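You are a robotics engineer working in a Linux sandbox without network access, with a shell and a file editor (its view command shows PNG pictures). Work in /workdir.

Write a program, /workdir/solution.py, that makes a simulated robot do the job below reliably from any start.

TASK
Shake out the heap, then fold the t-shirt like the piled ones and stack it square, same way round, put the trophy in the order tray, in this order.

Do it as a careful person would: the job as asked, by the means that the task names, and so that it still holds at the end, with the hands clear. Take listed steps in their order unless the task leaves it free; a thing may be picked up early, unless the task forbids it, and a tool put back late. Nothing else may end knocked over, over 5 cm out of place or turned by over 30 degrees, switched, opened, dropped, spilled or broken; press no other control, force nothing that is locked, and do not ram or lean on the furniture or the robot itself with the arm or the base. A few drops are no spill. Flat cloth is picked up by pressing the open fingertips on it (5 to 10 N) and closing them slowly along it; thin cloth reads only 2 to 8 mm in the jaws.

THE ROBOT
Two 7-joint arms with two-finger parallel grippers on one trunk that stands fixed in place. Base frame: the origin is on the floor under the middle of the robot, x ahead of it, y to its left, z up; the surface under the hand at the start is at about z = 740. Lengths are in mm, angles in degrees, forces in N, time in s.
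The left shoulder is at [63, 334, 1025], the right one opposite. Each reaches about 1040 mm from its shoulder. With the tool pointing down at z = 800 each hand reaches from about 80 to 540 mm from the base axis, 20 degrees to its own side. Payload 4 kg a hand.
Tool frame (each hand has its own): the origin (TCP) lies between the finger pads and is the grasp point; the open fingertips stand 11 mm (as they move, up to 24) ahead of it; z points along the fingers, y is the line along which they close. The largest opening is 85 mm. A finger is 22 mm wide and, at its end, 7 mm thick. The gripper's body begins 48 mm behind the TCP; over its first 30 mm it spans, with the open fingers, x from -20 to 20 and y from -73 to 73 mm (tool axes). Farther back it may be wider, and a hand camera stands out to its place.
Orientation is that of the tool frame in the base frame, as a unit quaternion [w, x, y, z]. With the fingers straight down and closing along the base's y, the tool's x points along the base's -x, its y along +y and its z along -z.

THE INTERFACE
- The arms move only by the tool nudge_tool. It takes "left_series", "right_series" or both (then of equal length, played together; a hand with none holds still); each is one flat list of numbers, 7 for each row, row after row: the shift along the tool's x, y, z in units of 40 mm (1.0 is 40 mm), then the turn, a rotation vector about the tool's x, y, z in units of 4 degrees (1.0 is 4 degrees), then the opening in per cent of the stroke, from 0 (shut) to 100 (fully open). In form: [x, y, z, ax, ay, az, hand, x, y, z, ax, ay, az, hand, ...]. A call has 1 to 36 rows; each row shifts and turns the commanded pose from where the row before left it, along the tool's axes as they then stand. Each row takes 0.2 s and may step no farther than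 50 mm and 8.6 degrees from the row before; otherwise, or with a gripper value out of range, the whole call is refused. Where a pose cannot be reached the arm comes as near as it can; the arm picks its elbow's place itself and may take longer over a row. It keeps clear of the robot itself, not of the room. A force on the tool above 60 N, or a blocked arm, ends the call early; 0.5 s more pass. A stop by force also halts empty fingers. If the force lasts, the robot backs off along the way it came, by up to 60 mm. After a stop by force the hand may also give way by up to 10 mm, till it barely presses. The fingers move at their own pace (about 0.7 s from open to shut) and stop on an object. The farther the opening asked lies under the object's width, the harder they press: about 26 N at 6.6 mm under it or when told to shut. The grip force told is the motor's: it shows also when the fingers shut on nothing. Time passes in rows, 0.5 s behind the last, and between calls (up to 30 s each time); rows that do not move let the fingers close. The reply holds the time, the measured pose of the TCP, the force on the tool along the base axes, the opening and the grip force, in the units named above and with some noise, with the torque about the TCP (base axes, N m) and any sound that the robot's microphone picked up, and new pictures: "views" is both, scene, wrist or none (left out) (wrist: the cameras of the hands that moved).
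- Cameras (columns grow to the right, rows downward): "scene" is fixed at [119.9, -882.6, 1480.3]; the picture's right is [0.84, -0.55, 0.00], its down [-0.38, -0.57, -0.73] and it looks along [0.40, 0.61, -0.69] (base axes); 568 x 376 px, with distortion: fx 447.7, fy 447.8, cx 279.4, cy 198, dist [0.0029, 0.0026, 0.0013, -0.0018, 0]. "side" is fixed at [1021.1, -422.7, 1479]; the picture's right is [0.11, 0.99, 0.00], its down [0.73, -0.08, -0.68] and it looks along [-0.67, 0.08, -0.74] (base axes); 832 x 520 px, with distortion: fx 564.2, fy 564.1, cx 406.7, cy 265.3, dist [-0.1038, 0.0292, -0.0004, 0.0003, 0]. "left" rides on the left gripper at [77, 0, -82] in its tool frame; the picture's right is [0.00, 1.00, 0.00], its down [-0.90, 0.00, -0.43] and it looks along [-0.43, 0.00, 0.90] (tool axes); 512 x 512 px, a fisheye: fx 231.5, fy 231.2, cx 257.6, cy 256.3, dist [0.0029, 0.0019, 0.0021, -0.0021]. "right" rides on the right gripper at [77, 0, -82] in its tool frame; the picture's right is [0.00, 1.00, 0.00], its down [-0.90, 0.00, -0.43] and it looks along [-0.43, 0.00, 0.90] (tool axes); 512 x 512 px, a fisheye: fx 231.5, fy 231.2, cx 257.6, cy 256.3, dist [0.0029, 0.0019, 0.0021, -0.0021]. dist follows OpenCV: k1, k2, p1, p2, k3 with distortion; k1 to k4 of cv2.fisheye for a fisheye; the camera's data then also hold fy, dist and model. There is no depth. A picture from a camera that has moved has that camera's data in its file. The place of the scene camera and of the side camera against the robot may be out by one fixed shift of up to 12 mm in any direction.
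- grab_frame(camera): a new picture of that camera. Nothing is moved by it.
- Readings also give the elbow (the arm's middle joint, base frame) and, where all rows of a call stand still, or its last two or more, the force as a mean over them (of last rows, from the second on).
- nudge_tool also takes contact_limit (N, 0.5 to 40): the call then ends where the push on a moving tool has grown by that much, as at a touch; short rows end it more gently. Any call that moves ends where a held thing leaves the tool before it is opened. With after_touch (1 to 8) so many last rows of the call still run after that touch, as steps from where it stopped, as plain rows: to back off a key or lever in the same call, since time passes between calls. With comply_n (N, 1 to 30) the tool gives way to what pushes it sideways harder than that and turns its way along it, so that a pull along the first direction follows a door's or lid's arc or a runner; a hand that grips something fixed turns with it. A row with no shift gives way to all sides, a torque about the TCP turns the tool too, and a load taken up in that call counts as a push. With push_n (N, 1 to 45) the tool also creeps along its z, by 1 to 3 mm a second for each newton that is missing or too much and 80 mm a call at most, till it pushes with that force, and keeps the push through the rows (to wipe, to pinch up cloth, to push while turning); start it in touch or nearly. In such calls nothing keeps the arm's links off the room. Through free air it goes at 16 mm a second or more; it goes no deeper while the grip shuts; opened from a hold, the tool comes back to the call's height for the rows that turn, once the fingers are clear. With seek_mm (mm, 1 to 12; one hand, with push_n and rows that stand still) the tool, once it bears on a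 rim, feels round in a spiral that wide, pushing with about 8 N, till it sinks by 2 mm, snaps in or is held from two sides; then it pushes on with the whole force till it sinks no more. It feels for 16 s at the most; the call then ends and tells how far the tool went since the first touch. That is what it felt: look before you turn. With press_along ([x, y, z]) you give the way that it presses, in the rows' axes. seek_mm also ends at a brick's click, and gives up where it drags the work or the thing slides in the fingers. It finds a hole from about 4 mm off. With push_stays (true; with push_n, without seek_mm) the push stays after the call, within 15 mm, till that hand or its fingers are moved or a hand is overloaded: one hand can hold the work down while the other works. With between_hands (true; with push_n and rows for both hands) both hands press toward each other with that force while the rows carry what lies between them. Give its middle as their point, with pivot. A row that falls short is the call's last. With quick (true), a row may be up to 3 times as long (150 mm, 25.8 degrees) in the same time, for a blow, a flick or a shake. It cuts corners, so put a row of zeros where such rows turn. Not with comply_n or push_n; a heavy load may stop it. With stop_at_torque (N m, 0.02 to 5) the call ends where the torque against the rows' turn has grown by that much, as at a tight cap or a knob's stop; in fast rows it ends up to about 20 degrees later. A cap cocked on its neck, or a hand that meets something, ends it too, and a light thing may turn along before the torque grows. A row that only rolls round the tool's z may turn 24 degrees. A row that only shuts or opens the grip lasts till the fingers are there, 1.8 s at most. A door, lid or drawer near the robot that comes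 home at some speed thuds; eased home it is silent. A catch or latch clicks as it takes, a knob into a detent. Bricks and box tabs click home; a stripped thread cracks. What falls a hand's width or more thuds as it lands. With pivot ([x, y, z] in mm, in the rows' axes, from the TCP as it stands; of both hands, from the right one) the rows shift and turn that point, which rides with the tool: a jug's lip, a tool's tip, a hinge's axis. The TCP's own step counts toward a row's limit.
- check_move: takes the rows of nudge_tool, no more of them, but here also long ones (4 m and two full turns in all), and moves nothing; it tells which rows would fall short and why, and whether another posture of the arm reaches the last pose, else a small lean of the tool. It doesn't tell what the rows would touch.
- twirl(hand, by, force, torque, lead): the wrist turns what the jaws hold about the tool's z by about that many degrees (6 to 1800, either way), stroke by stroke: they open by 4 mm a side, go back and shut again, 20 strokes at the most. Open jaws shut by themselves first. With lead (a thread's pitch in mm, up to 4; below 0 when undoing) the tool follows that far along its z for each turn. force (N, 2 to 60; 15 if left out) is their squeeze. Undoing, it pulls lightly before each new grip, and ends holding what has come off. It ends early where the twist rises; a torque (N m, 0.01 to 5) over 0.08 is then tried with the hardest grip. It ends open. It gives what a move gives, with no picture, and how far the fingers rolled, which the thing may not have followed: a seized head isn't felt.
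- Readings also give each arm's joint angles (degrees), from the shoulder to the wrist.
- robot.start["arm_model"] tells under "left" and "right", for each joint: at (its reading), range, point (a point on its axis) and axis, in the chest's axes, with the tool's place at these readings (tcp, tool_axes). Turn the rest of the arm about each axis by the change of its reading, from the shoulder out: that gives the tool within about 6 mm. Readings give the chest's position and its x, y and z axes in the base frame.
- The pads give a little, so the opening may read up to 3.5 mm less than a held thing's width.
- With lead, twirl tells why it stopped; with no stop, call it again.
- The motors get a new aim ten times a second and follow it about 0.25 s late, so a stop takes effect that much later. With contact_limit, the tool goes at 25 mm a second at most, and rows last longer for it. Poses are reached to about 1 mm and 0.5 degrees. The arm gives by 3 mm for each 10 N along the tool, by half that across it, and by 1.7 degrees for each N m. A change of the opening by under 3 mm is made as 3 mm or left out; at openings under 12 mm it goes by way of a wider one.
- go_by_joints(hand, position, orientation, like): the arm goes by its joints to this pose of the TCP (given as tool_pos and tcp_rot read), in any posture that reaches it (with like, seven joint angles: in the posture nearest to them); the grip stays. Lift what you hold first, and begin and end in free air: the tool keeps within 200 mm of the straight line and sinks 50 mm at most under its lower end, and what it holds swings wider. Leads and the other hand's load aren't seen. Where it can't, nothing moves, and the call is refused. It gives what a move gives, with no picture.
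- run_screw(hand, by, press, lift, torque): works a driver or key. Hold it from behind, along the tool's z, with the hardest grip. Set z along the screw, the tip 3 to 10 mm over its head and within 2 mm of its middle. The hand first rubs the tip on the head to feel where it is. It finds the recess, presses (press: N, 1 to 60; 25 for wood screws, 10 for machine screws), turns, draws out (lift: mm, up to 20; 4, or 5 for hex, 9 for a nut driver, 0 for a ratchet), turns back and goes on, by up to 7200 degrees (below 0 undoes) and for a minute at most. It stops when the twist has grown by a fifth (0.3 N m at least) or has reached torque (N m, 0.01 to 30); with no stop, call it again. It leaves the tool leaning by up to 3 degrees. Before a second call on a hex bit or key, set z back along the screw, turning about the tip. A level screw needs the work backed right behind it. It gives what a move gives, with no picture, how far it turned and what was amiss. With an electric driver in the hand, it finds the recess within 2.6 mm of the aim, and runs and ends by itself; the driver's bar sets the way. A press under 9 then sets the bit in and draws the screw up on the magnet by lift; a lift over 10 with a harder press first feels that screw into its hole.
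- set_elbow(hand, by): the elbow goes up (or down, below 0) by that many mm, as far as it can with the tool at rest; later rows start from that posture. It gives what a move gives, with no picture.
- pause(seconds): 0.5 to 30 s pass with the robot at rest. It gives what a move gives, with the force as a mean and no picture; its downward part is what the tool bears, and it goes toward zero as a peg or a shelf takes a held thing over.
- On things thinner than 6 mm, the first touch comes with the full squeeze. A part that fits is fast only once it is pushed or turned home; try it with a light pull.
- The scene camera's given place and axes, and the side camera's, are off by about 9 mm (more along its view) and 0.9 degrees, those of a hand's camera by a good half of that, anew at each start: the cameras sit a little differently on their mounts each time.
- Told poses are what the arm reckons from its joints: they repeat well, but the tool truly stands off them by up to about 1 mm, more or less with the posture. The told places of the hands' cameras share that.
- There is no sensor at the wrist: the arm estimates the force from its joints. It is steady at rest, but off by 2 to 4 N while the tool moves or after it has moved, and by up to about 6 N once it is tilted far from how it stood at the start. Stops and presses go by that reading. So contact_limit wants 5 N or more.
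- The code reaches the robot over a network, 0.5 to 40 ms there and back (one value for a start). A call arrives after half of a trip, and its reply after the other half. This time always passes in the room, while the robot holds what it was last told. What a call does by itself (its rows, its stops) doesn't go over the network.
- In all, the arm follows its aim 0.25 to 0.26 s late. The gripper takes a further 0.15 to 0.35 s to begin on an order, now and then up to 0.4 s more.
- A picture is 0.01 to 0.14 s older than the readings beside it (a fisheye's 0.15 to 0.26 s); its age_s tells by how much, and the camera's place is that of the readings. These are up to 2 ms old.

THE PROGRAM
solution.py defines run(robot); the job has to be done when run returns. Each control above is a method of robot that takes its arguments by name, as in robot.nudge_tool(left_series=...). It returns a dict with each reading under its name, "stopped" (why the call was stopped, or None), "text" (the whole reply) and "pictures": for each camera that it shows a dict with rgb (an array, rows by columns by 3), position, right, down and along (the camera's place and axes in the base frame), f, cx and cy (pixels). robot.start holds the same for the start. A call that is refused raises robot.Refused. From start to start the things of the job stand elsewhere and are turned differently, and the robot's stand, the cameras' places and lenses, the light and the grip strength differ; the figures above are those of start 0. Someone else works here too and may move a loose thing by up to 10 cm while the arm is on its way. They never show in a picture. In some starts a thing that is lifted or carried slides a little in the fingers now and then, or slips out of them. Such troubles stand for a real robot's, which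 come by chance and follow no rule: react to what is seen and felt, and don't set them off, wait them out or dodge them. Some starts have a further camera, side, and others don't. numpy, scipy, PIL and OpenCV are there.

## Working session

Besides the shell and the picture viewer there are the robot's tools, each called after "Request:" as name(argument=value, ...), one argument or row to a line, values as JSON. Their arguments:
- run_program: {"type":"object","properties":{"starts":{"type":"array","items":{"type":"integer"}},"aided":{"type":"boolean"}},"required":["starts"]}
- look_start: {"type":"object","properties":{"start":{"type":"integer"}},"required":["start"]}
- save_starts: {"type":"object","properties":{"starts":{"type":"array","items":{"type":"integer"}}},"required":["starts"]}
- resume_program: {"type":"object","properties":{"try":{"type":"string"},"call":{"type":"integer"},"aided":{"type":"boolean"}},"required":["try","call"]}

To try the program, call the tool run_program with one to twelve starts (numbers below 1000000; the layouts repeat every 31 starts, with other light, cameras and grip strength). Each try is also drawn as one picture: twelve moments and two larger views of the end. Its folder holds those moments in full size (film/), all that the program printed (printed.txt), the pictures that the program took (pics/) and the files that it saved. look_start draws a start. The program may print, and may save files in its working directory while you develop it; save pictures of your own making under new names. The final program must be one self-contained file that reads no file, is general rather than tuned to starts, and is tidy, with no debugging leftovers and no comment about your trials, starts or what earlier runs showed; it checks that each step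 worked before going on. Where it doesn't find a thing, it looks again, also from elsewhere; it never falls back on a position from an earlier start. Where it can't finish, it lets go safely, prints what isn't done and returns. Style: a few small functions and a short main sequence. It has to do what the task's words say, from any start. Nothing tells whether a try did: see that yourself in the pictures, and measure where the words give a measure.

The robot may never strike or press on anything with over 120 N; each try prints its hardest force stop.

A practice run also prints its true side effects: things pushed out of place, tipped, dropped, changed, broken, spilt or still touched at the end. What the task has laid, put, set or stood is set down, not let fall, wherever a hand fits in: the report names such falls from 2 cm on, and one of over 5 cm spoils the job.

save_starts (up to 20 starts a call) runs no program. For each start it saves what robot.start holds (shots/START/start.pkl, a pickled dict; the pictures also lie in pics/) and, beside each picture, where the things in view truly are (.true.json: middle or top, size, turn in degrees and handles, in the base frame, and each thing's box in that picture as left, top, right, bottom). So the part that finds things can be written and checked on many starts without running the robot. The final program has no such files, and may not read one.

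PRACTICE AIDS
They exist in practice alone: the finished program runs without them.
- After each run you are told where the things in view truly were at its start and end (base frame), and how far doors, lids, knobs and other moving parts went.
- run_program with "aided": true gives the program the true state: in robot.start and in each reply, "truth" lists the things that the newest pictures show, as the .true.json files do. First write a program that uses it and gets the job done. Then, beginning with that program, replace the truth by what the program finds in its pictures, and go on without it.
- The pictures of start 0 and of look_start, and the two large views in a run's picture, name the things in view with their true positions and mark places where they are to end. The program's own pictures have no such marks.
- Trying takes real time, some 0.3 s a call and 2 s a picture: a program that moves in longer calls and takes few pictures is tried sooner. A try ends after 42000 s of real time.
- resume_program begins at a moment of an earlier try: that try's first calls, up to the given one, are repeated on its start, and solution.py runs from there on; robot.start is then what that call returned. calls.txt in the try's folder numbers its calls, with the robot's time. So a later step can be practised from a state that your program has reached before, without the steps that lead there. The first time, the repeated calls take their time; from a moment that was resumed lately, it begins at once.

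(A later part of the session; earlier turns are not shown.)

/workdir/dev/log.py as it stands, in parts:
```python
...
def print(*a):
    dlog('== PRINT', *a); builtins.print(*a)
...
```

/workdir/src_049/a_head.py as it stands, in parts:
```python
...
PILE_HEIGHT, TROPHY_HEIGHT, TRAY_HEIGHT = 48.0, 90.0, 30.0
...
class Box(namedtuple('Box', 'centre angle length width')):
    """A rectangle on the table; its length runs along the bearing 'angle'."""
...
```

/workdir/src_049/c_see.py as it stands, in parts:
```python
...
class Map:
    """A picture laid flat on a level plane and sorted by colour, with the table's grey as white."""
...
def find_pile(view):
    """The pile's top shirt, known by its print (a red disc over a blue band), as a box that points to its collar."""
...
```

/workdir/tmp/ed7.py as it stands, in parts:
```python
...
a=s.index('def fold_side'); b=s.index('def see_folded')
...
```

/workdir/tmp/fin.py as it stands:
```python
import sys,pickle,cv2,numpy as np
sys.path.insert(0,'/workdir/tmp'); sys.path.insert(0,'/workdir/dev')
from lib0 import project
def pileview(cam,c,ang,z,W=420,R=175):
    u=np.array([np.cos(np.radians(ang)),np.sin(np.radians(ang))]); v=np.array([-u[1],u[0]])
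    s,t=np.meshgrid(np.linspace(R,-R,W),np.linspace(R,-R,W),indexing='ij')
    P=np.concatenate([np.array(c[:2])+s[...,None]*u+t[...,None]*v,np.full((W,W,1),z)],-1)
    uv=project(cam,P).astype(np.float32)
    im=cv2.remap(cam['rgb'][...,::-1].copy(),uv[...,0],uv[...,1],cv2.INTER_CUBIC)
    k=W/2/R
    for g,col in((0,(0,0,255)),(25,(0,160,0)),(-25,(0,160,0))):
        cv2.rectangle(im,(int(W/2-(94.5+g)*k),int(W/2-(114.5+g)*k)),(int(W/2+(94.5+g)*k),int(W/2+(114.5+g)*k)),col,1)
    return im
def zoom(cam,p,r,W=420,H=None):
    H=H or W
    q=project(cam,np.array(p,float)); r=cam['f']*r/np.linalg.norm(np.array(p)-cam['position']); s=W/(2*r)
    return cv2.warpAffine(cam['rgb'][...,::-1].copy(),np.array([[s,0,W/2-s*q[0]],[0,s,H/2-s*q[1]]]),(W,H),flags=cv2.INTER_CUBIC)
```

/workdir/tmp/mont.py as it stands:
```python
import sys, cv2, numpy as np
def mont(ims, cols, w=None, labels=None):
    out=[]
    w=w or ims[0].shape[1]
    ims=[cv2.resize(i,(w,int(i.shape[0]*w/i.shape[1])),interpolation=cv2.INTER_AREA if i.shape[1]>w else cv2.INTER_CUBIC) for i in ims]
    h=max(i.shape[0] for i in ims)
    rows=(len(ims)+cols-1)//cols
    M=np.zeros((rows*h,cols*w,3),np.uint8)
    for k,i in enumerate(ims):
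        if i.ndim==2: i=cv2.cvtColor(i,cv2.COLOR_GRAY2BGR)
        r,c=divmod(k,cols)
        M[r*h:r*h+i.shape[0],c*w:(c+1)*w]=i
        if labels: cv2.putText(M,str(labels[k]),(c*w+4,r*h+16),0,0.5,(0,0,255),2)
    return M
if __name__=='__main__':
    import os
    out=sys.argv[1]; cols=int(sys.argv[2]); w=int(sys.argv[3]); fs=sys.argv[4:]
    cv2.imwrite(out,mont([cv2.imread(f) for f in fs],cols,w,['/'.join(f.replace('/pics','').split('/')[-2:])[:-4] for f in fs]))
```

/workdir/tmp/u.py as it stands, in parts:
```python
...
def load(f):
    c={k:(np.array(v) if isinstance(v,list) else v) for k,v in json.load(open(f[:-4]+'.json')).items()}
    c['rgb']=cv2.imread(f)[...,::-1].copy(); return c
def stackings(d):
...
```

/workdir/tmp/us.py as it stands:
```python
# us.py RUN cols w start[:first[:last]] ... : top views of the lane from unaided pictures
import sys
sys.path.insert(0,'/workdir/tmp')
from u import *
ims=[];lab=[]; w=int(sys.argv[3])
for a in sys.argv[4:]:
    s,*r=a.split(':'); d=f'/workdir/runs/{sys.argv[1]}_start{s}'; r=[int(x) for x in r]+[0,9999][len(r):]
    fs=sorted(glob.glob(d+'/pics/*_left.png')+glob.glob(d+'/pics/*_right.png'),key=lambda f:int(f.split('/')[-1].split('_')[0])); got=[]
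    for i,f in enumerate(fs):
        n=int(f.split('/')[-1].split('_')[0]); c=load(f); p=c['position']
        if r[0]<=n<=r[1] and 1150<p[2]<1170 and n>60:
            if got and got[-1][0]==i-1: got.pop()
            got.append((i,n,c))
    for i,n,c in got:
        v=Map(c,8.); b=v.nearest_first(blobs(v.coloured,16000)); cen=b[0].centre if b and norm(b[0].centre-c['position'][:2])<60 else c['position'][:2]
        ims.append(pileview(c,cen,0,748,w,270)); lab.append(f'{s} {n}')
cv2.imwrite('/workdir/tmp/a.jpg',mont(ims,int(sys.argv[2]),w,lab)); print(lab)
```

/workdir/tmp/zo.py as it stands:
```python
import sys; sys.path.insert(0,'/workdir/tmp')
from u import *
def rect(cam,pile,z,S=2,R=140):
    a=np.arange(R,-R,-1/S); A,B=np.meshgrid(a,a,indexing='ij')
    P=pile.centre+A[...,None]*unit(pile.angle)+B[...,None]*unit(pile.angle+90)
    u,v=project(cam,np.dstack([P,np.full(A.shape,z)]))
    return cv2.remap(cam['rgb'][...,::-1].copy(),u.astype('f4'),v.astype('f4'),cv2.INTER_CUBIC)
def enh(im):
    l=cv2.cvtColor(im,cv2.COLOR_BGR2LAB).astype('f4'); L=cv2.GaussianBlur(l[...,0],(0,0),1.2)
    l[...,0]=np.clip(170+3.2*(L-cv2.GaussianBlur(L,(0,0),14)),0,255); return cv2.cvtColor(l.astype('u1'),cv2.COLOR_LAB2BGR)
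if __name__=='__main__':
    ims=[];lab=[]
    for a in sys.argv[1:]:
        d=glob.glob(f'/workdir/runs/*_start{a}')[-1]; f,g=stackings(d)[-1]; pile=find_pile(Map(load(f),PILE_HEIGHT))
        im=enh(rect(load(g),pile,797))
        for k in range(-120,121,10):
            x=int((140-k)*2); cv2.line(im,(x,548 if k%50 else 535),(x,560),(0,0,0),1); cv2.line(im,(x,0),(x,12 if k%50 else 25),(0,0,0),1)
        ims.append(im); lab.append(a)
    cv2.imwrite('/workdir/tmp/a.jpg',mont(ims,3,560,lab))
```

View /workdir/tmp/a.jpg

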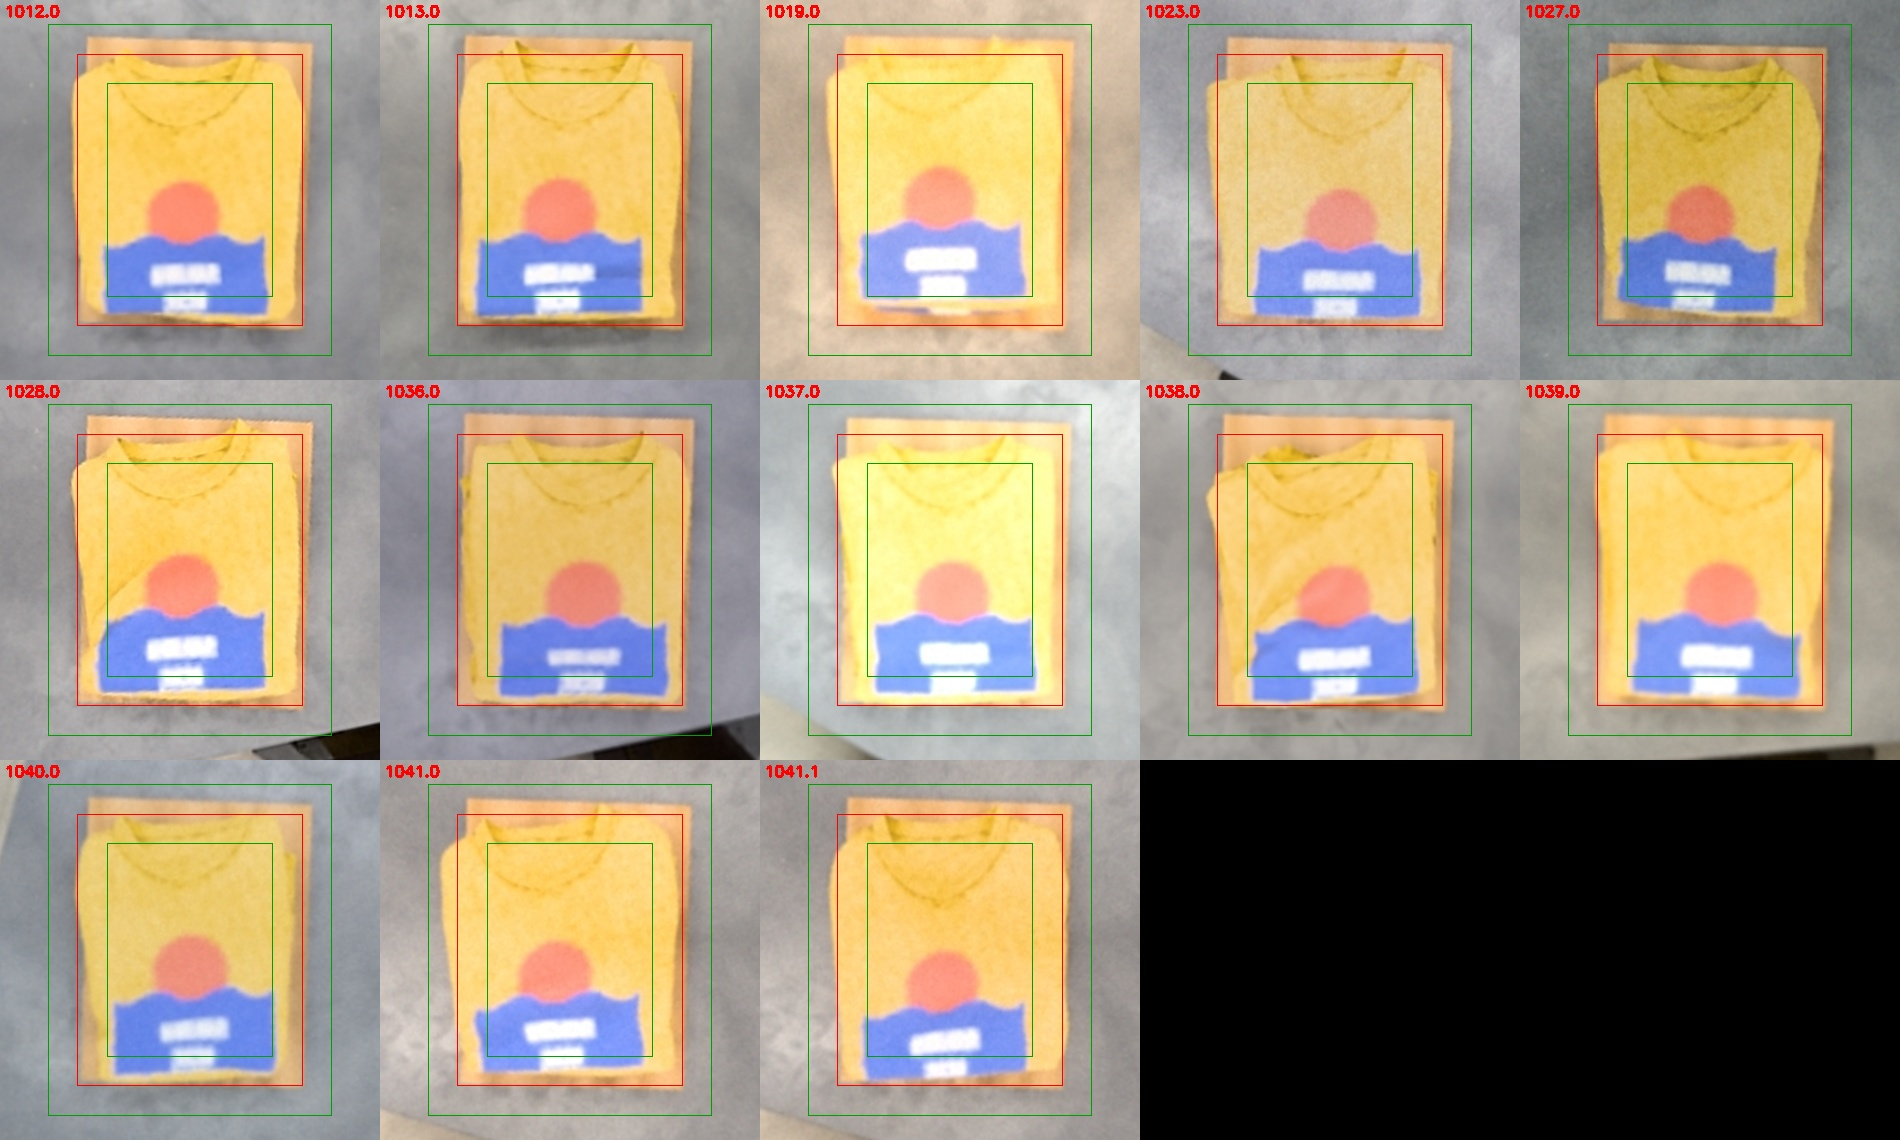

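```bash
cd /workdir && python3 tmp/shear2.py 049; for s in 1012 1013 1019 1023 1027 1028; do python3 tmp/us.py 049 6 100 $s; done; grep -n grab_frame runs/047_start1012/calls.txt | sed -n 15,24p | tr '\n' ';'; grep -n grab_frame runs/047_start1013/calls.txt | sed -n 15,24p | tr '\n' ';';  grep -n grab_frame runs/048_start1027/calls.txt | sed -n 15,24p | tr '\n' ';'
```

```text
1027  88 up 1 angle  -90 w 302 L [662.  12.] R [400.  10.] lean [0. 0.] depth [14. 16.] -> hemang  3.2 shear  -22 w 290
1023  82 up 1 angle  -90 w 306 L [660. -64.] R [394. -66.] lean [2. 0.] depth [14. 14.] -> hemang  0.0 shear  -21 w 302
1012  85 up 1 angle  -89 w 310 L [668.  13.] R [398.   7.] lean [0. 0.] depth [15. 16.] -> hemang  1.5 shear  -18 w 300
1019  88 up 1 angle  -90 w 318 L [676.  28.] R [398.  30.] lean [0. 0.] depth [14. 16.] -> hemang  1.8 shear  -11 w 318
1028  85 up 1 angle  -89 w 312 L [666.  18.] R [394.  14.] lean [0. 0.] depth [14. 16.] -> hemang  1.1 shear   -8 w 320
1041  85 up 1 angle  -89 w 314 L [670.  24.] R [396.  18.] lean [0. 0.] depth [15. 16.] -> hemang -1.4 shear    2 w 322
1039  91 up 0 angle   92 w 298 L [378. -77.] R [636. -67.] lean [0. 0.] depth [18. 13.] -> hemang  2.2 shear  -12 w 310
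1038 118 up 0 angle   95 w 313 L [327. -42.] R [599. -18.] lean [0. 0.] depth [16. 15.] -> hemang  0.0 shear   -9 w 326
1037  88 up 0 angle   90 w 310 L [368.  38.] R [638.  40.] lean [0. 0.] depth [14. 14.] -> hemang  0.4 shear   -8 w 314
1040  88 up 0 angle   91 w 306 L [372.  10.] R [638.  14.] lean [0. 0.] depth [12. 12.] -> hemang  2.5 shear   -6 w 318
1036  91 up 0 angle   91 w 308 L [374. -50.] R [642. -46.] lean [0. 0.] depth [14. 12.] -> hemang  1.1 shear   -5 w 320
['1012 104', '1012 140', '1012 166', '1012 186']
['1013 109', '1013 139', '1013 174', '1013 194']
['1019 108', '1019 143', '1019 169', '1019 189']
['1023 102', '1023 138', '1023 164', '1023 184']
['1027 108', '1027 138', '1027 164', '1027 184']
['1028 104', '1028 139', '1028 165', '1028 185']
47:47 113.5 s grab_frame;50:50 115.8 s grab_frame;66:66 174.5 s grab_frame;80:80 219.3 s grab_frame;82:82 220.5 s grab_frame;91:91 244.6 s grab_frame;93:93 245.7 s grab_frame;108:108 278.5 s grab_frame;116:116 305.9 s grab_frame;118:118 307.0 s grab_frame;47:47 113.5 s grab_frame;50:50 116.1 s grab_frame;53:53 118.5 s grab_frame;69:69 175.6 s grab_frame;83:83 220.0 s grab_frame;85:85 221.2 s grab_frame;94:94 249.9 s grab_frame;96:96 251.0 s grab_frame;99:99 253.1 s grab_frame;101:101 254.2 s grab_frame;47:47 112.7 s grab_frame;50:50 114.9 s grab_frame;53:53 117.0 s grab_frame;69:69 171.8 s grab_frame;83:83 216.7 s grab_frame;85:85 217.9 s grab_frame;94:94 241.7 s grab_frame;96:96 242.8 s grab_frame;99:99 244.9 s grab_frame;101:101 246.0 s grab_frame;
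```

Request:
resume_program(
  try="047_start1013",
  call=83,
)

```text
start 1013: the program ran to its end; ended at 685 s after 205 calls; force stops 0; side effects: none; picture: runs/050_start1013/film.png
truly, at the start (base frame, mm): printed yellow t-shirt middle [463.0, -131.0, 772.0], its own corners (two of the hem, then the upper outer ends) [[384.0, -135.0, 741.0], [456.0, -126.0, 741.0], [512.0, -229.0, 741.0], [408.0, -54.0, 741.0]], the middle of its top edge [547.0, -153.0, 745.0], 21% lying open; trophy middle [400.0, -490.0, 785.0], turned 30.0 degrees; order tray top [573.0, -462.0, 744.0], turned -90.0 degrees; order tray middle [573.0, -462.0, 755.0], turned -90.0 degrees; folded yellow t-shirt middle [460.0, 147.0, 777.0], turned -97.0 degrees; folded yellow t-shirt middle [469.0, 131.0, 756.0], turned -100.0 degrees; shirt board middle [467.0, 142.0, 743.0], turned -99.0 degrees
truly, at the end (base frame, mm): printed yellow t-shirt middle [448.0, 147.0, 802.0], its own corners (two of the hem, then the upper outer ends) [[543.0, 164.0, 793.0], [539.0, 126.0, 795.0], [451.0, 88.0, 803.0], [480.0, 184.0, 798.0]], the middle of its top edge [559.0, 114.0, 789.0], 25% lying open; trophy middle [568.0, -462.0, 789.0], turned 30.0 degrees; order tray top [573.0, -462.0, 744.0], turned -90.0 degrees; order tray middle [573.0, -462.0, 755.0], turned -90.0 degrees
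```

Request:
resume_program(
  try="048_start1027",
  call=83,
)

```text
start 1027: the program ran to its end; ended at 649 s after 191 calls; force stops 0; side effects: none; picture: runs/051_start1027/film.png
truly, at the start (base frame, mm): printed yellow t-shirt middle [513.0, -81.0, 772.0], its own corners (two of the hem, then the upper outer ends) [[434.0, -85.0, 741.0], [506.0, -76.0, 741.0], [562.0, -179.0, 741.0], [458.0, -4.0, 741.0]], the middle of its top edge [597.0, -103.0, 745.0], 21% lying open; trophy middle [334.0, -435.0, 785.0], turned 117.0 degrees; order tray top [561.0, -417.0, 744.0], turned -55.0 degrees; order tray middle [561.0, -417.0, 755.0], turned -55.0 degrees
truly, at the end (base frame, mm): printed yellow t-shirt middle [529.0, 312.0, 804.0], its own corners (two of the hem, then the upper outer ends) [[615.0, 306.0, 794.0], [575.0, 235.0, 791.0], [521.0, 274.0, 814.0], [574.0, 323.0, 805.0]], the middle of its top edge [631.0, 247.0, 788.0], 28% lying open; trophy middle [559.0, -416.0, 789.0], turned 118.0 degrees; order tray top [561.0, -417.0, 744.0], turned -55.0 degrees; order tray middle [561.0, -417.0, 755.0], turned -55.0 degrees; folded yellow t-shirt middle [530.0, 307.0, 777.0], turned -115.0 degrees; folded yellow t-shirt middle [534.0, 301.0, 756.0], turned -118.0 degrees; shirt board middle [535.0, 301.0, 743.0], turned -117.0 degrees
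```

```bash
cd /workdir && python3 - <<'E'
import sys; sys.path.insert(0,'/workdir/tmp')
from zo import *
ims=[];lab=[]
for d in ('050_start1013','051_start1027'):
    d='/workdir/runs/'+d; a=d[-4:]
    fs=sorted(glob.glob(d+'/pics/*_left.png')+glob.glob(d+'/pics/*_right.png'),key=lambda f:int(f.split('/')[-1].split('_')[0])); got=[]
    for i,f in enumerate(fs):
        n=int(f.split('/')[-1].split('_')[0]); c=load(f)
        if n>50 and 1150<c['position'][2]<1170:
            if got and n-got[-1][1]<=4: got.pop()
            got.append((i,n,c))
    print(a,[g[1] for g in got])
    for i,n,c in got[-5:]:
        ims.append(enh(cv2.resize(rect(c,Box(c['position'][:2],0,0,0),752,2,260),(560,560)))); lab.append(f'{a} {n}')
    f,g=stackings(d)[-1]; ims.append(enh(rect(load(g),find_pile(Map(load(f),PILE_HEIGHT)),797))); lab.append('pile')
cv2.imwrite('/workdir/tmp/a.jpg',mont(ims,6,320,lab))
E
```

```text
1013 [107, 163, 180, 197, 231, 265, 284]
1027 [106, 161, 180, 214, 248, 267]
```

View /workdir/tmp/a.jpg

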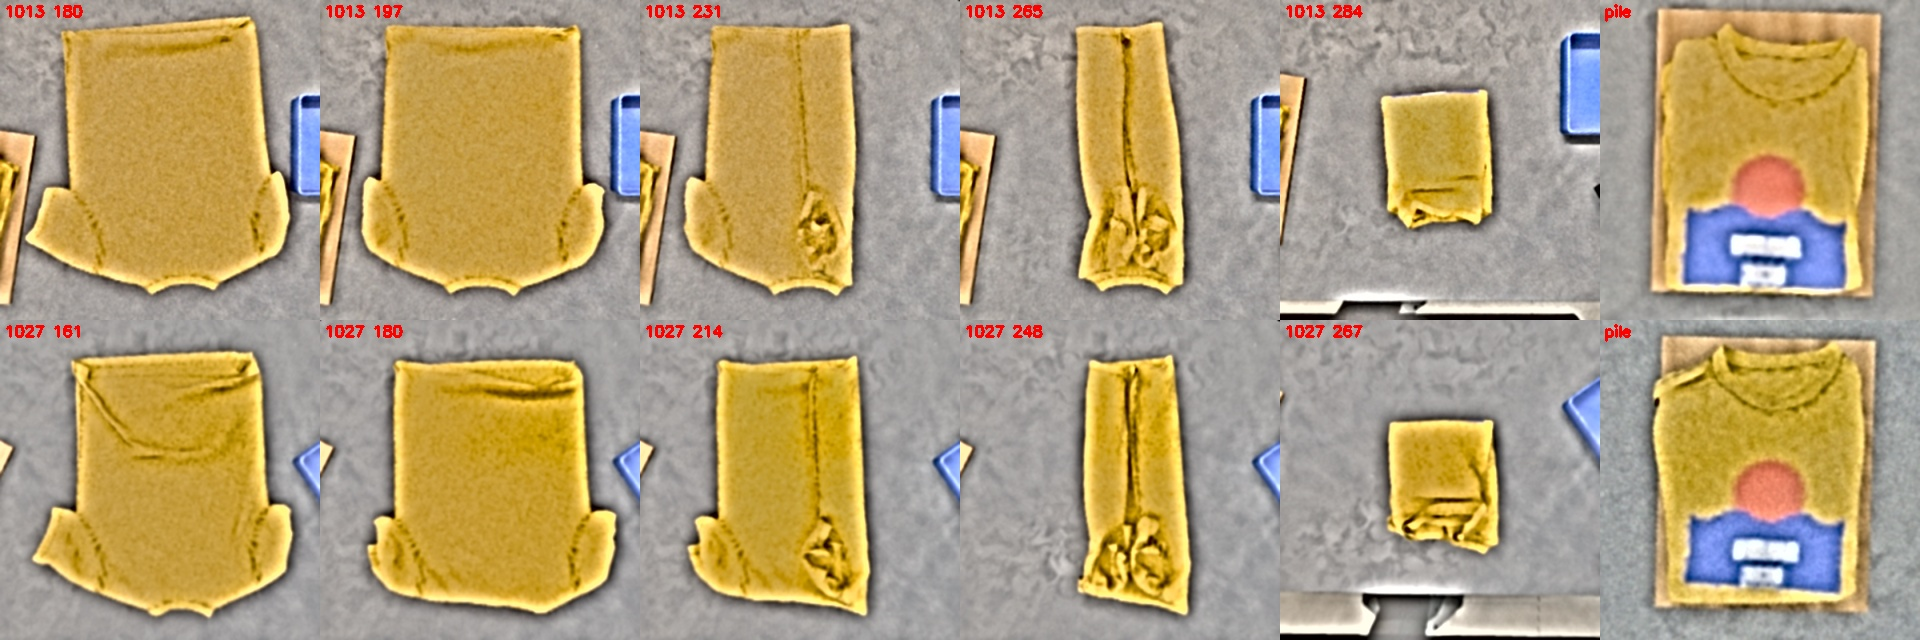

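Request:
run_program(
  starts=[1042,1043,1044,1045,1046,1047,1048,1049,1050,1051,1052,1053],
)

```text
start 1042: the program ran to its end; ended at 469 s after 202 calls; force stops 0; side effects: none; picture: runs/052_start1042/film.png
truly, at the start (base frame, mm): printed yellow t-shirt middle [513.0, -81.0, 772.0], its own corners (two of the hem, then the upper outer ends) [[434.0, -85.0, 741.0], [506.0, -76.0, 741.0], [562.0, -179.0, 741.0], [458.0, -4.0, 741.0]], the middle of its top edge [597.0, -103.0, 745.0], 21% lying open; trophy middle [364.0, -487.0, 785.0], turned -169.0 degrees; order tray top [584.0, -455.0, 744.0], turned -81.0 degrees; order tray middle [584.0, -455.0, 755.0], turned -81.0 degrees
truly, at the end (base frame, mm): printed yellow t-shirt middle [510.0, 311.0, 803.0], its own corners (two of the hem, then the upper outer ends) [[579.0, 420.0, 798.0], [597.0, 309.0, 809.0], [565.0, 236.0, 797.0], [539.0, 291.0, 807.0]], the middle of its top edge [614.0, 367.0, 800.0], 27% lying open; trophy middle [583.0, -458.0, 789.0], turned -169.0 degrees; order tray top [584.0, -455.0, 744.0], turned -81.0 degrees; order tray middle [584.0, -455.0, 755.0], turned -81.0 degrees; folded yellow t-shirt middle [516.0, 313.0, 777.0], turned -68.0 degrees; folded yellow t-shirt middle [529.0, 311.0, 756.0], turned -71.0 degrees; shirt board middle [524.0, 313.0, 743.0], turned -69.0 degrees

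start 1043: the program ran to its end; ended at 1113 s after 447 calls; force stops 0; side effects: none; picture: runs/052_start1043/film.png
truly, at the start (base frame, mm): printed yellow t-shirt middle [513.0, -131.0, 772.0], its own corners (two of the hem, then the upper outer ends) [[434.0, -135.0, 741.0], [506.0, -126.0, 741.0], [562.0, -229.0, 741.0], [458.0, -54.0, 741.0]], the middle of its top edge [597.0, -153.0, 745.0], 21% lying open; trophy middle [380.0, -567.0, 785.0], turned 168.0 degrees; order tray top [574.0, -487.0, 744.0], turned -119.0 degrees; order tray middle [574.0, -487.0, 755.0], turned -119.0 degrees; folded yellow t-shirt middle [508.0, 253.0, 777.0], turned -94.0 degrees; folded yellow t-shirt middle [518.0, 240.0, 756.0], turned -97.0 degrees
truly, at the end (base frame, mm): printed yellow t-shirt middle [508.0, 257.0, 802.0], its own corners (two of the hem, then the upper outer ends) [[595.0, 292.0, 793.0], [600.0, 243.0, 793.0], [554.0, 208.0, 803.0], [513.0, 287.0, 811.0]], the middle of its top edge [622.0, 246.0, 787.0], 26% lying open; trophy middle [573.0, -492.0, 789.0], turned 169.0 degrees; order tray top [574.0, -487.0, 744.0], turned -119.0 degrees; order tray middle [574.0, -487.0, 755.0], turned -119.0 degrees; folded yellow t-shirt middle [508.0, 253.0, 777.0], turned -94.0 degrees; folded yellow t-shirt middle [518.0, 240.0, 756.0], turned -97.0 degrees; shirt board middle [515.0, 249.0, 743.0], turned -96.0 degrees
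Trying again: the shirt does not lie square on the pile

start 1044: the program ran to its end; ended at 484 s after 205 calls; force stops 0; side effects: none; picture: runs/052_start1044/film.png
truly, at the start (base frame, mm): printed yellow t-shirt middle [463.0, -131.0, 772.0], its own corners (two of the hem, then the upper outer ends) [[384.0, -135.0, 741.0], [456.0, -126.0, 741.0], [512.0, -229.0, 741.0], [408.0, -54.0, 741.0]], the middle of its top edge [547.0, -153.0, 745.0], 21% lying open; trophy middle [400.0, -490.0, 785.0], turned 30.0 degrees; order tray top [573.0, -462.0, 744.0], turned -90.0 degrees; folded yellow t-shirt middle [460.0, 147.0, 777.0], turned -97.0 degrees; folded yellow t-shirt middle [469.0, 131.0, 756.0], turned -100.0 degrees; order tray middle [573.0, -462.0, 755.0], turned -90.0 degrees; shirt board middle [467.0, 142.0, 743.0], turned -99.0 degrees
truly, at the end (base frame, mm): printed yellow t-shirt middle [459.0, 147.0, 801.0], its own corners (two of the hem, then the upper outer ends) [[570.0, 195.0, 799.0], [539.0, 89.0, 798.0], [455.0, 87.0, 808.0], [486.0, 139.0, 799.0]], the middle of its top edge [574.0, 126.0, 789.0], 28% lying open; trophy middle [566.0, -463.0, 789.0], turned 31.0 degrees; order tray top [573.0, -462.0, 744.0], turned -90.0 degrees; order tray middle [573.0, -462.0, 755.0], turned -90.0 degrees

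start 1045: the program ran to its end; ended at 467 s after 205 calls; force stops 0; side effects: none; picture: runs/052_start1045/film.png
truly, at the start (base frame, mm): printed yellow t-shirt middle [557.0, -149.0, 772.0], its own corners (two of the hem, then the upper outer ends) [[636.0, -145.0, 741.0], [564.0, -154.0, 741.0], [508.0, -51.0, 741.0], [612.0, -226.0, 741.0]], the middle of its top edge [473.0, -127.0, 745.0], 20% lying open; trophy middle [391.0, -445.0, 785.0], turned -140.0 degrees; order tray top [566.0, -454.0, 744.0], turned 153.0 degrees; order tray middle [566.0, -454.0, 755.0], turned 153.0 degrees; folded yellow t-shirt middle [507.0, 269.0, 777.0], turned -72.0 degrees; folded yellow t-shirt middle [520.0, 269.0, 756.0], turned -75.0 degrees; shirt board middle [515.0, 268.0, 743.0], turned -74.0 degrees
truly, at the end (base frame, mm): printed yellow t-shirt middle [501.0, 267.0, 801.0], its own corners (two of the hem, then the upper outer ends) [[589.0, 354.0, 793.0], [617.0, 262.0, 794.0], [548.0, 225.0, 801.0], [481.0, 284.0, 802.0]], the middle of its top edge [600.0, 304.0, 793.0], 27% lying open; trophy middle [560.0, -452.0, 789.0], turned -140.0 degrees; order tray top [566.0, -454.0, 744.0], turned 153.0 degrees; order tray middle [566.0, -454.0, 755.0], turned 153.0 degrees; folded yellow t-shirt middle [507.0, 269.0, 777.0], turned -72.0 degrees; folded yellow t-shirt middle [520.0, 269.0, 756.0], turned -75.0 degrees; shirt board middle [514.0, 268.0, 743.0], turned -74.0 degrees

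start 1046: the program ran to its end; ended at 490 s after 210 calls; force stops 0; side effects: none; picture: runs/052_start1046/film.png
truly, at the start (base frame, mm): printed yellow t-shirt middle [457.0, -49.0, 772.0], its own corners (two of the hem, then the upper outer ends) [[536.0, -45.0, 741.0], [464.0, -54.0, 741.0], [408.0, 49.0, 741.0], [512.0, -126.0, 741.0]], the middle of its top edge [373.0, -27.0, 745.0], 20% lying open; trophy middle [390.0, -393.0, 785.0], turned -161.0 degrees; order tray top [545.0, -358.0, 744.0], turned -75.0 degrees; order tray middle [545.0, -358.0, 755.0], turned -75.0 degrees; folded yellow t-shirt middle [481.0, 242.0, 777.0], turned -75.0 degrees; folded yellow t-shirt middle [494.0, 243.0, 756.0], turned -77.0 degrees; shirt board middle [488.0, 240.0, 743.0], turned -76.0 degrees
truly, at the end (base frame, mm): printed yellow t-shirt middle [479.0, 245.0, 801.0], its own corners (two of the hem, then the upper outer ends) [[561.0, 306.0, 792.0], [567.0, 252.0, 796.0], [508.0, 207.0, 803.0], [477.0, 273.0, 808.0]], the middle of its top edge [590.0, 274.0, 787.0], 27% lying open; trophy middle [544.0, -361.0, 789.0], turned -161.0 degrees; order tray top [545.0, -358.0, 744.0], turned -75.0 degrees; order tray middle [545.0, -358.0, 755.0], turned -75.0 degrees; folded yellow t-shirt middle [481.0, 242.0, 777.0], turned -75.0 degrees; folded yellow t-shirt middle [494.0, 243.0, 756.0], turned -77.0 degrees; shirt board middle [488.0, 240.0, 743.0], turned -76.0 degrees

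start 1047: the program ran to its end; ended at 488 s after 213 calls; force stops 0; side effects: none; picture: runs/052_start1047/film.png
truly, at the start (base frame, mm): printed yellow t-shirt middle [507.0, -199.0, 772.0], its own corners (two of the hem, then the upper outer ends) [[586.0, -195.0, 741.0], [514.0, -204.0, 741.0], [458.0, -101.0, 741.0], [562.0, -276.0, 741.0]], the middle of its top edge [423.0, -177.0, 745.0], 20% lying open; trophy middle [424.0, -543.0, 785.0], turned 78.0 degrees; order tray top [601.0, -600.0, 744.0], turned -75.0 degrees; folded yellow t-shirt middle [517.0, 201.0, 777.0], turned -78.0 degrees; folded yellow t-shirt middle [531.0, 202.0, 756.0], turned -80.0 degrees; shirt board middle [525.0, 199.0, 743.0], turned -79.0 degrees; order tray middle [601.0, -600.0, 755.0], turned -75.0 degrees
truly, at the end (base frame, mm): printed yellow t-shirt middle [512.0, 203.0, 801.0], its own corners (two of the hem, then the upper outer ends) [[595.0, 285.0, 792.0], [610.0, 209.0, 797.0], [541.0, 143.0, 802.0], [517.0, 205.0, 797.0]], the middle of its top edge [623.0, 221.0, 791.0], 27% lying open; trophy middle [601.0, -600.0, 789.0], turned 78.0 degrees; order tray top [601.0, -600.0, 744.0], turned -75.0 degrees; order tray middle [601.0, -600.0, 755.0], turned -75.0 degrees; folded yellow t-shirt middle [517.0, 201.0, 777.0], turned -78.0 degrees

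start 1048: the program ran to its end; ended at 1068 s after 423 calls; force stops 0; side effects: none; picture: runs/052_start1048/film.png
truly, at the start (base frame, mm): printed yellow t-shirt middle [507.0, -149.0, 772.0], its own corners (two of the hem, then the upper outer ends) [[586.0, -145.0, 741.0], [514.0, -154.0, 741.0], [458.0, -51.0, 741.0], [562.0, -226.0, 741.0]], the middle of its top edge [423.0, -127.0, 745.0], 20% lying open; trophy middle [356.0, -535.0, 785.0], turned -177.0 degrees; order tray top [576.0, -482.0, 744.0], turned -90.0 degrees; order tray middle [576.0, -482.0, 755.0], turned -90.0 degrees; folded yellow t-shirt middle [469.0, 256.0, 777.0], turned -100.0 degrees; folded yellow t-shirt middle [477.0, 242.0, 756.0], turned -103.0 degrees; shirt board middle [475.0, 252.0, 743.0], turned -102.0 degrees
truly, at the end (base frame, mm): printed yellow t-shirt middle [460.0, 260.0, 804.0], its own corners (two of the hem, then the upper outer ends) [[561.0, 302.0, 789.0], [523.0, 230.0, 789.0], [490.0, 237.0, 807.0], [468.0, 307.0, 803.0]], the middle of its top edge [571.0, 246.0, 789.0], 27% lying open; trophy middle [574.0, -482.0, 789.0], turned -177.0 degrees; order tray top [576.0, -482.0, 744.0], turned -90.0 degrees; order tray middle [576.0, -482.0, 755.0], turned -90.0 degrees; folded yellow t-shirt middle [469.0, 256.0, 777.0], turned -100.0 degrees; folded yellow t-shirt middle [477.0, 242.0, 756.0], turned -103.0 degrees; shirt board middle [475.0, 252.0, 743.0], turned -101.0 degrees
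Trying again: a move was refused: it found no way there; nothing moved

start 1049: the program ran to its end; ended at 466 s after 196 calls; force stops 0; side effects: none; picture: runs/052_start1049/film.png
truly, at the start (base frame, mm): printed yellow t-shirt middle [513.0, -131.0, 772.0], its own corners (two of the hem, then the upper outer ends) [[434.0, -135.0, 741.0], [506.0, -126.0, 741.0], [562.0, -229.0, 741.0], [458.0, -54.0, 741.0]], the middle of its top edge [597.0, -153.0, 745.0], 21% lying open; trophy middle [394.0, -521.0, 785.0], turned 13.0 degrees; order tray top [571.0, -464.0, 744.0], turned -104.0 degrees; order tray middle [571.0, -464.0, 755.0], turned -104.0 degrees; folded yellow t-shirt middle [467.0, 272.0, 777.0], turned -77.0 degrees; folded yellow t-shirt middle [480.0, 273.0, 756.0], turned -80.0 degrees; shirt board middle [474.0, 270.0, 743.0], turned -78.0 degrees
truly, at the end (base frame, mm): printed yellow t-shirt middle [462.0, 270.0, 801.0], its own corners (two of the hem, then the upper outer ends) [[539.0, 342.0, 790.0], [542.0, 277.0, 805.0], [472.0, 220.0, 803.0], [501.0, 288.0, 803.0]], the middle of its top edge [582.0, 274.0, 789.0], 29% lying open; trophy middle [569.0, -464.0, 789.0], turned 13.0 degrees; order tray top [571.0, -464.0, 744.0], turned -104.0 degrees; order tray middle [571.0, -464.0, 755.0], turned -104.0 degrees; folded yellow t-shirt middle [467.0, 272.0, 777.0], turned -77.0 degrees; folded yellow t-shirt middle [480.0, 273.0, 756.0], turned -80.0 degrees; shirt board middle [474.0, 270.0, 743.0], turned -78.0 degrees

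start 1050: the program ran to its end; ended at 478 s after 202 calls; force stops 0; side effects: none; picture: runs/052_start1050/film.png
truly, at the start (base frame, mm): printed yellow t-shirt middle [513.0, -81.0, 772.0], its own corners (two of the hem, then the upper outer ends) [[434.0, -85.0, 741.0], [506.0, -76.0, 741.0], [562.0, -179.0, 741.0], [458.0, -4.0, 741.0]], the middle of its top edge [597.0, -103.0, 745.0], 21% lying open; trophy middle [365.0, -468.0, 785.0], turned 145.0 degrees; order tray top [552.0, -419.0, 744.0], turned -81.0 degrees; order tray middle [552.0, -419.0, 755.0], turned -81.0 degrees
truly, at the end (base frame, mm): printed yellow t-shirt middle [489.0, 357.0, 802.0], its own corners (two of the hem, then the upper outer ends) [[586.0, 408.0, 795.0], [568.0, 316.0, 807.0], [514.0, 296.0, 804.0], [518.0, 342.0, 794.0]], the middle of its top edge [603.0, 367.0, 789.0], 27% lying open; trophy middle [544.0, -419.0, 789.0], turned 145.0 degrees; order tray top [552.0, -419.0, 744.0], turned -81.0 degrees; folded yellow t-shirt middle [493.0, 353.0, 777.0], turned -87.0 degrees; order tray middle [552.0, -419.0, 755.0], turned -81.0 degrees; folded yellow t-shirt middle [505.0, 347.0, 756.0], turned -90.0 degrees; shirt board middle [500.0, 350.0, 743.0], turned -89.0 degrees

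start 1051: the program ran to its end; ended at 518 s after 221 calls; force stops 0; side effects: none; picture: runs/052_start1051/film.png
truly, at the start (base frame, mm): printed yellow t-shirt middle [513.0, -81.0, 772.0], its own corners (two of the hem, then the upper outer ends) [[434.0, -85.0, 741.0], [506.0, -76.0, 741.0], [562.0, -179.0, 741.0], [458.0, -4.0, 741.0]], the middle of its top edge [597.0, -103.0, 745.0], 21% lying open; trophy middle [454.0, -440.0, 785.0], turned -33.0 degrees; order tray top [630.0, -412.0, 744.0], turned -124.0 degrees; folded yellow t-shirt middle [433.0, 203.0, 777.0], turned -87.0 degrees; folded yellow t-shirt middle [445.0, 197.0, 756.0], turned -90.0 degrees; shirt board middle [440.0, 200.0, 743.0], turned -89.0 degrees; order tray middle [630.0, -412.0, 755.0], turned -124.0 degrees
truly, at the end (base frame, mm): printed yellow t-shirt middle [429.0, 199.0, 801.0], its own corners (two of the hem, then the upper outer ends) [[534.0, 263.0, 791.0], [522.0, 157.0, 794.0], [452.0, 116.0, 801.0], [472.0, 164.0, 797.0]], the middle of its top edge [542.0, 208.0, 789.0], 28% lying open; trophy middle [628.0, -415.0, 789.0], turned -34.0 degrees; order tray top [630.0, -412.0, 744.0], turned -124.0 degrees; order tray middle [630.0, -412.0, 755.0], turned -124.0 degrees; folded yellow t-shirt middle [433.0, 203.0, 777.0], turned -87.0 degrees; folded yellow t-shirt middle [445.0, 197.0, 756.0], turned -90.0 degrees; shirt board middle [440.0, 200.0, 743.0], turned -89.0 degrees

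start 1052: the program ran to its end; ended at 479 s after 205 calls; force stops 0; side effects: none; picture: runs/052_start1052/film.png
truly, at the start (base frame, mm): printed yellow t-shirt middle [507.0, -99.0, 772.0], its own corners (two of the hem, then the upper outer ends) [[586.0, -95.0, 741.0], [514.0, -104.0, 741.0], [458.0, -1.0, 741.0], [562.0, -176.0, 741.0]], the middle of its top edge [423.0, -77.0, 745.0], 20% lying open; trophy middle [337.0, -498.0, 785.0], turned 25.0 degrees; order tray top [617.0, -442.0, 744.0], turned -85.0 degrees; order tray middle [617.0, -442.0, 755.0], turned -85.0 degrees
truly, at the end (base frame, mm): printed yellow t-shirt middle [520.0, 303.0, 802.0], its own corners (two of the hem, then the upper outer ends) [[616.0, 355.0, 795.0], [613.0, 281.0, 793.0], [543.0, 246.0, 806.0], [528.0, 337.0, 809.0]], the middle of its top edge [632.0, 301.0, 789.0], 26% lying open; trophy middle [615.0, -442.0, 789.0], turned 26.0 degrees; order tray top [617.0, -442.0, 744.0], turned -85.0 degrees; order tray middle [617.0, -442.0, 755.0], turned -85.0 degrees; folded yellow t-shirt middle [526.0, 299.0, 777.0], turned -89.0 degrees; folded yellow t-shirt middle [537.0, 292.0, 756.0], turned -92.0 degrees; shirt board middle [533.0, 296.0, 743.0], turned -90.0 degrees

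start 1053: the program ran to its end; ended at 491 s after 218 calls; force stops 0; side effects: none; picture: runs/052_start1053/film.png
truly, at the start (base frame, mm): printed yellow t-shirt middle [568.0, 416.0, 772.0], its own corners (two of the hem, then the upper outer ends) [[573.0, 337.0, 741.0], [564.0, 409.0, 741.0], [666.0, 467.0, 741.0], [492.0, 360.0, 741.0]], the middle of its top edge [589.0, 500.0, 745.0], 21% lying open; trophy middle [307.0, -450.0, 785.0], turned -153.0 degrees; order tray top [566.0, -497.0, 744.0], turned -116.0 degrees; folded yellow t-shirt middle [403.0, 168.0, 777.0], turned -95.0 degrees; folded yellow t-shirt middle [412.0, 154.0, 756.0], turned -98.0 degrees; shirt board middle [409.0, 164.0, 743.0], turned -97.0 degrees; order tray middle [566.0, -497.0, 755.0], turned -116.0 degrees
truly, at the end (base frame, mm): printed yellow t-shirt middle [394.0, 168.0, 801.0], its own corners (two of the hem, then the upper outer ends) [[500.0, 223.0, 794.0], [485.0, 140.0, 798.0], [397.0, 112.0, 801.0], [403.0, 189.0, 804.0]], the middle of its top edge [505.0, 146.0, 789.0], 27% lying open; trophy middle [562.0, -494.0, 789.0], turned -153.0 degrees; order tray top [566.0, -497.0, 744.0], turned -116.0 degrees; order tray middle [566.0, -497.0, 755.0], turned -116.0 degrees; folded yellow t-shirt middle [403.0, 168.0, 777.0], turned -95.0 degrees
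```

```bash
cd /workdir && python3 tmp/sil.py 052 | tail -12 && python3 tmp/u.py 052 5 380 all; grep -n -i "refus" runs/052_start1048/calls.txt; sed -n 60,190p runs/052_start1048/calls.txt | tr '\n' ';'
```

```text
1042     left max   98 med   93 fold   88 out   5 | right max   98 med   92 fold   89 out   6 | width 196
1043     left max   96 med   89 fold   83 out   7 | right max   92 med   86 fold   85 out   6 | width 188
1044     left max   96 med   93 fold   89 out   3 | right max  101 med   96 fold   88 out   5 | width 197
1045     left max   95 med   88 fold   82 out   7 | right max   98 med   96 fold   92 out   2 | width 193
1046     left max   92 med   87 fold   84 out   5 | right max   94 med   92 fold   86 out   2 | width 186
1047     left max   99 med   92 fold   82 out   7 | right max   92 med   90 fold   84 out   2 | width 191
1048     left max   90 med   88 fold   86 out   2 | right max   99 med   96 fold   62 out   3 | width 189
1049     left max   99 med   91 fold   91 out   8 | right max  100 med   99 fold   95 out   1 | width 199
1050     left max  101 med   94 fold   89 out   7 | right max   93 med   90 fold   88 out   3 | width 194
1051     left max   99 med   95 fold   91 out   4 | right max  107 med   99 fold   96 out   8 | width 206
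1052     left max   96 med   92 fold   82 out   4 | right max   93 med   89 fold   86 out   4 | width 189
1053     left max   93 med   87 fold   82 out   6 | right max   92 med   90 fold   90 out   2 | width 185
1042 0 212_left.png chest [-1. 12.] a 2.1 sil [-120. -105.] [132. 103.]
1043 0 208_left.png chest [-1. 22.] a 6.3 sil [-119. -106.] [134. 106.]
1043 1 473_left.png chest [15. -3.] a 0.3 sil [-120. -106.] [134. 101.]
1044 0 216_left.png chest [ 7. -1.] a 0.1 sil [-122. -107.] [134. 101.]
1045 0 214_left.png chest [-4.  3.] a 1.1 sil [-118. -103.] [130. 100.]
1046 0 219_left.png chest [11.  3.] a 0.5 sil [-121. -105.] [132.  97.]
1047 0 222_left.png chest [ 4. -2.] a 0.5 sil [-120. -105.] [131. 105.]
1048 0 449_left.png chest [  7. -16.] a 1.9 sil [-120. -104.] [132.  95.]
1049 0 206_left.png chest [  4. -13.] a -3.3 sil [-121. -105.] [131. 104.]
1050 0 212_left.png chest [4. 9.] a 2.7 sil [-118. -104.] [131. 106.]
1051 0 231_left.png chest [1. 4.] a -0.4 sil [-122. -110.] [131. 103.]
1052 0 215_left.png chest [ 2. -3.] a -0.3 sil [-122. -105.] [132. 101.]
1053 0 227_left.png chest [  4. -10.] a -1.1 sil [-120. -104.] [129.  97.]
60 159.8 s nudge_tool;61 161.2 s nudge_tool;62 164.0 s nudge_tool;63 170.2 s go_by_joints;64 175.9 s go_by_joints;65 176.9 s pause;66 177.0 s grab_frame;67 178.2 s go_by_joints;68 179.3 s pause;69 179.3 s grab_frame;70 183.2 s go_by_joints;71 187.7 s go_by_joints;72 192.3 s go_by_joints;73 194.2 s nudge_tool;74 197.6 s nudge_tool;75 201.3 s nudge_tool;76 202.8 s nudge_tool;77 207.2 s nudge_tool;78 208.5 s nudge_tool;79 210.5 s nudge_tool;80 214.5 s go_by_joints;81 217.5 s go_by_joints;82 218.5 s pause;83 218.5 s grab_frame;84 219.7 s pause;85 219.8 s grab_frame;86 223.7 s go_by_joints;87 230.6 s go_by_joints;88 232.1 s go_by_joints;89 236.1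 s go_by_joints;90 238.2 s nudge_tool;91 240.3 s nudge_tool;92 242.8 s nudge_tool;93 243.9 s pause;94 243.9 s grab_frame;95 245.1 s pause;96 245.1 s grab_frame;97 246.0 s nudge_tool;98 247.0 s pause;99 247.0 s grab_frame;100 248.2 s pause;101 248.2 s grab_frame;102 249.1 s nudge_tool;103 249.9 s nudge_tool;104 251.2 s nudge_tool;105 253.1 s nudge_tool;106 257.4 s go_by_joints;107 264.8 s go_by_joints;108 269.6 s go_by_joints;109 271.3 s nudge_tool;110 272.6 s nudge_tool;111 275.5 s nudge_tool;112 276.8 s nudge_tool;113 279.3 s nudge_tool;114 281.8 s go_by_joints;115 282.9 s pause;116 282.9 s grab_frame;117 286.8 s go_by_joints;118 293.4 s go_by_joints;119 298.0 s go_by_joints;120 300.0 s nudge_tool;121 301.9 s nudge_tool;122 304.8 s nudge_tool;123 305.8 s pause;124 305.9 s grab_frame;125 307.1 s pause;126 307.1 s grab_frame;127 308.2 s nudge_tool;128 309.2 s pause;129 309.3 s grab_frame;130 310.5 s pause;131 310.5 s grab_frame;132 311.3 s nudge_tool;133 312.1 s nudge_tool;134 313.2 s nudge_tool;135 316.2 s nudge_tool;136 321.3 s go_by_joints;137 330.8 s go_by_joints;138 331.8 s pause;139 331.9 s grab_frame;140 335.9 s go_by_joints;141 340.7 s go_by_joints;142 343.6 s go_by_joints;143 345.8 s nudge_tool;144 352.1 s nudge_tool;145 355.9 s nudge_tool;146 356.8 s nudge_tool;147 357.8 s nudge_tool;148 359.3 s nudge_tool;149 364.5 s nudge_tool;150 365.8 s nudge_tool;151 367.9 s nudge_tool;152 373.0 s go_by_joints;153 377.8 s go_by_joints;154 378.9 s pause;155 378.9 s grab_frame;156 380.2 s go_by_joints;157 381.2 s pause;158 381.3 s grab_frame;159 384.9 s go_by_joints;160 390.8 s go_by_joints;161 394.1 s go_by_joints;162 396.2 s nudge_tool;163 402.5 s nudge_tool;164 406.8 s nudge_tool;165 408.6 s nudge_tool;166 409.5 s nudge_tool;167 411.9 s nudge_tool;168 417.2 s nudge_tool;169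 418.5 s nudge_tool;170 420.8 s nudge_tool;171 425.8 s go_by_joints;172 430.5 s go_by_joints;173 431.5 s pause;174 431.5 s grab_frame;175 432.8 s go_by_joints;176 433.8 s pause;177 433.9 s grab_frame;178 437.4 s go_by_joints;179 443.7 s go_by_joints;180 447.3 s go_by_joints;181 449.4 s nudge_tool;182 455.8 s nudge_tool;183 460.7 s nudge_tool;184 461.6 s nudge_tool;185 463.2 s nudge_tool;186 464.8 s nudge_tool;187 469.8 s nudge_tool;188 471.2 s nudge_tool;189 473.4 s nudge_tool;190 478.5 s go_by_joints;
```

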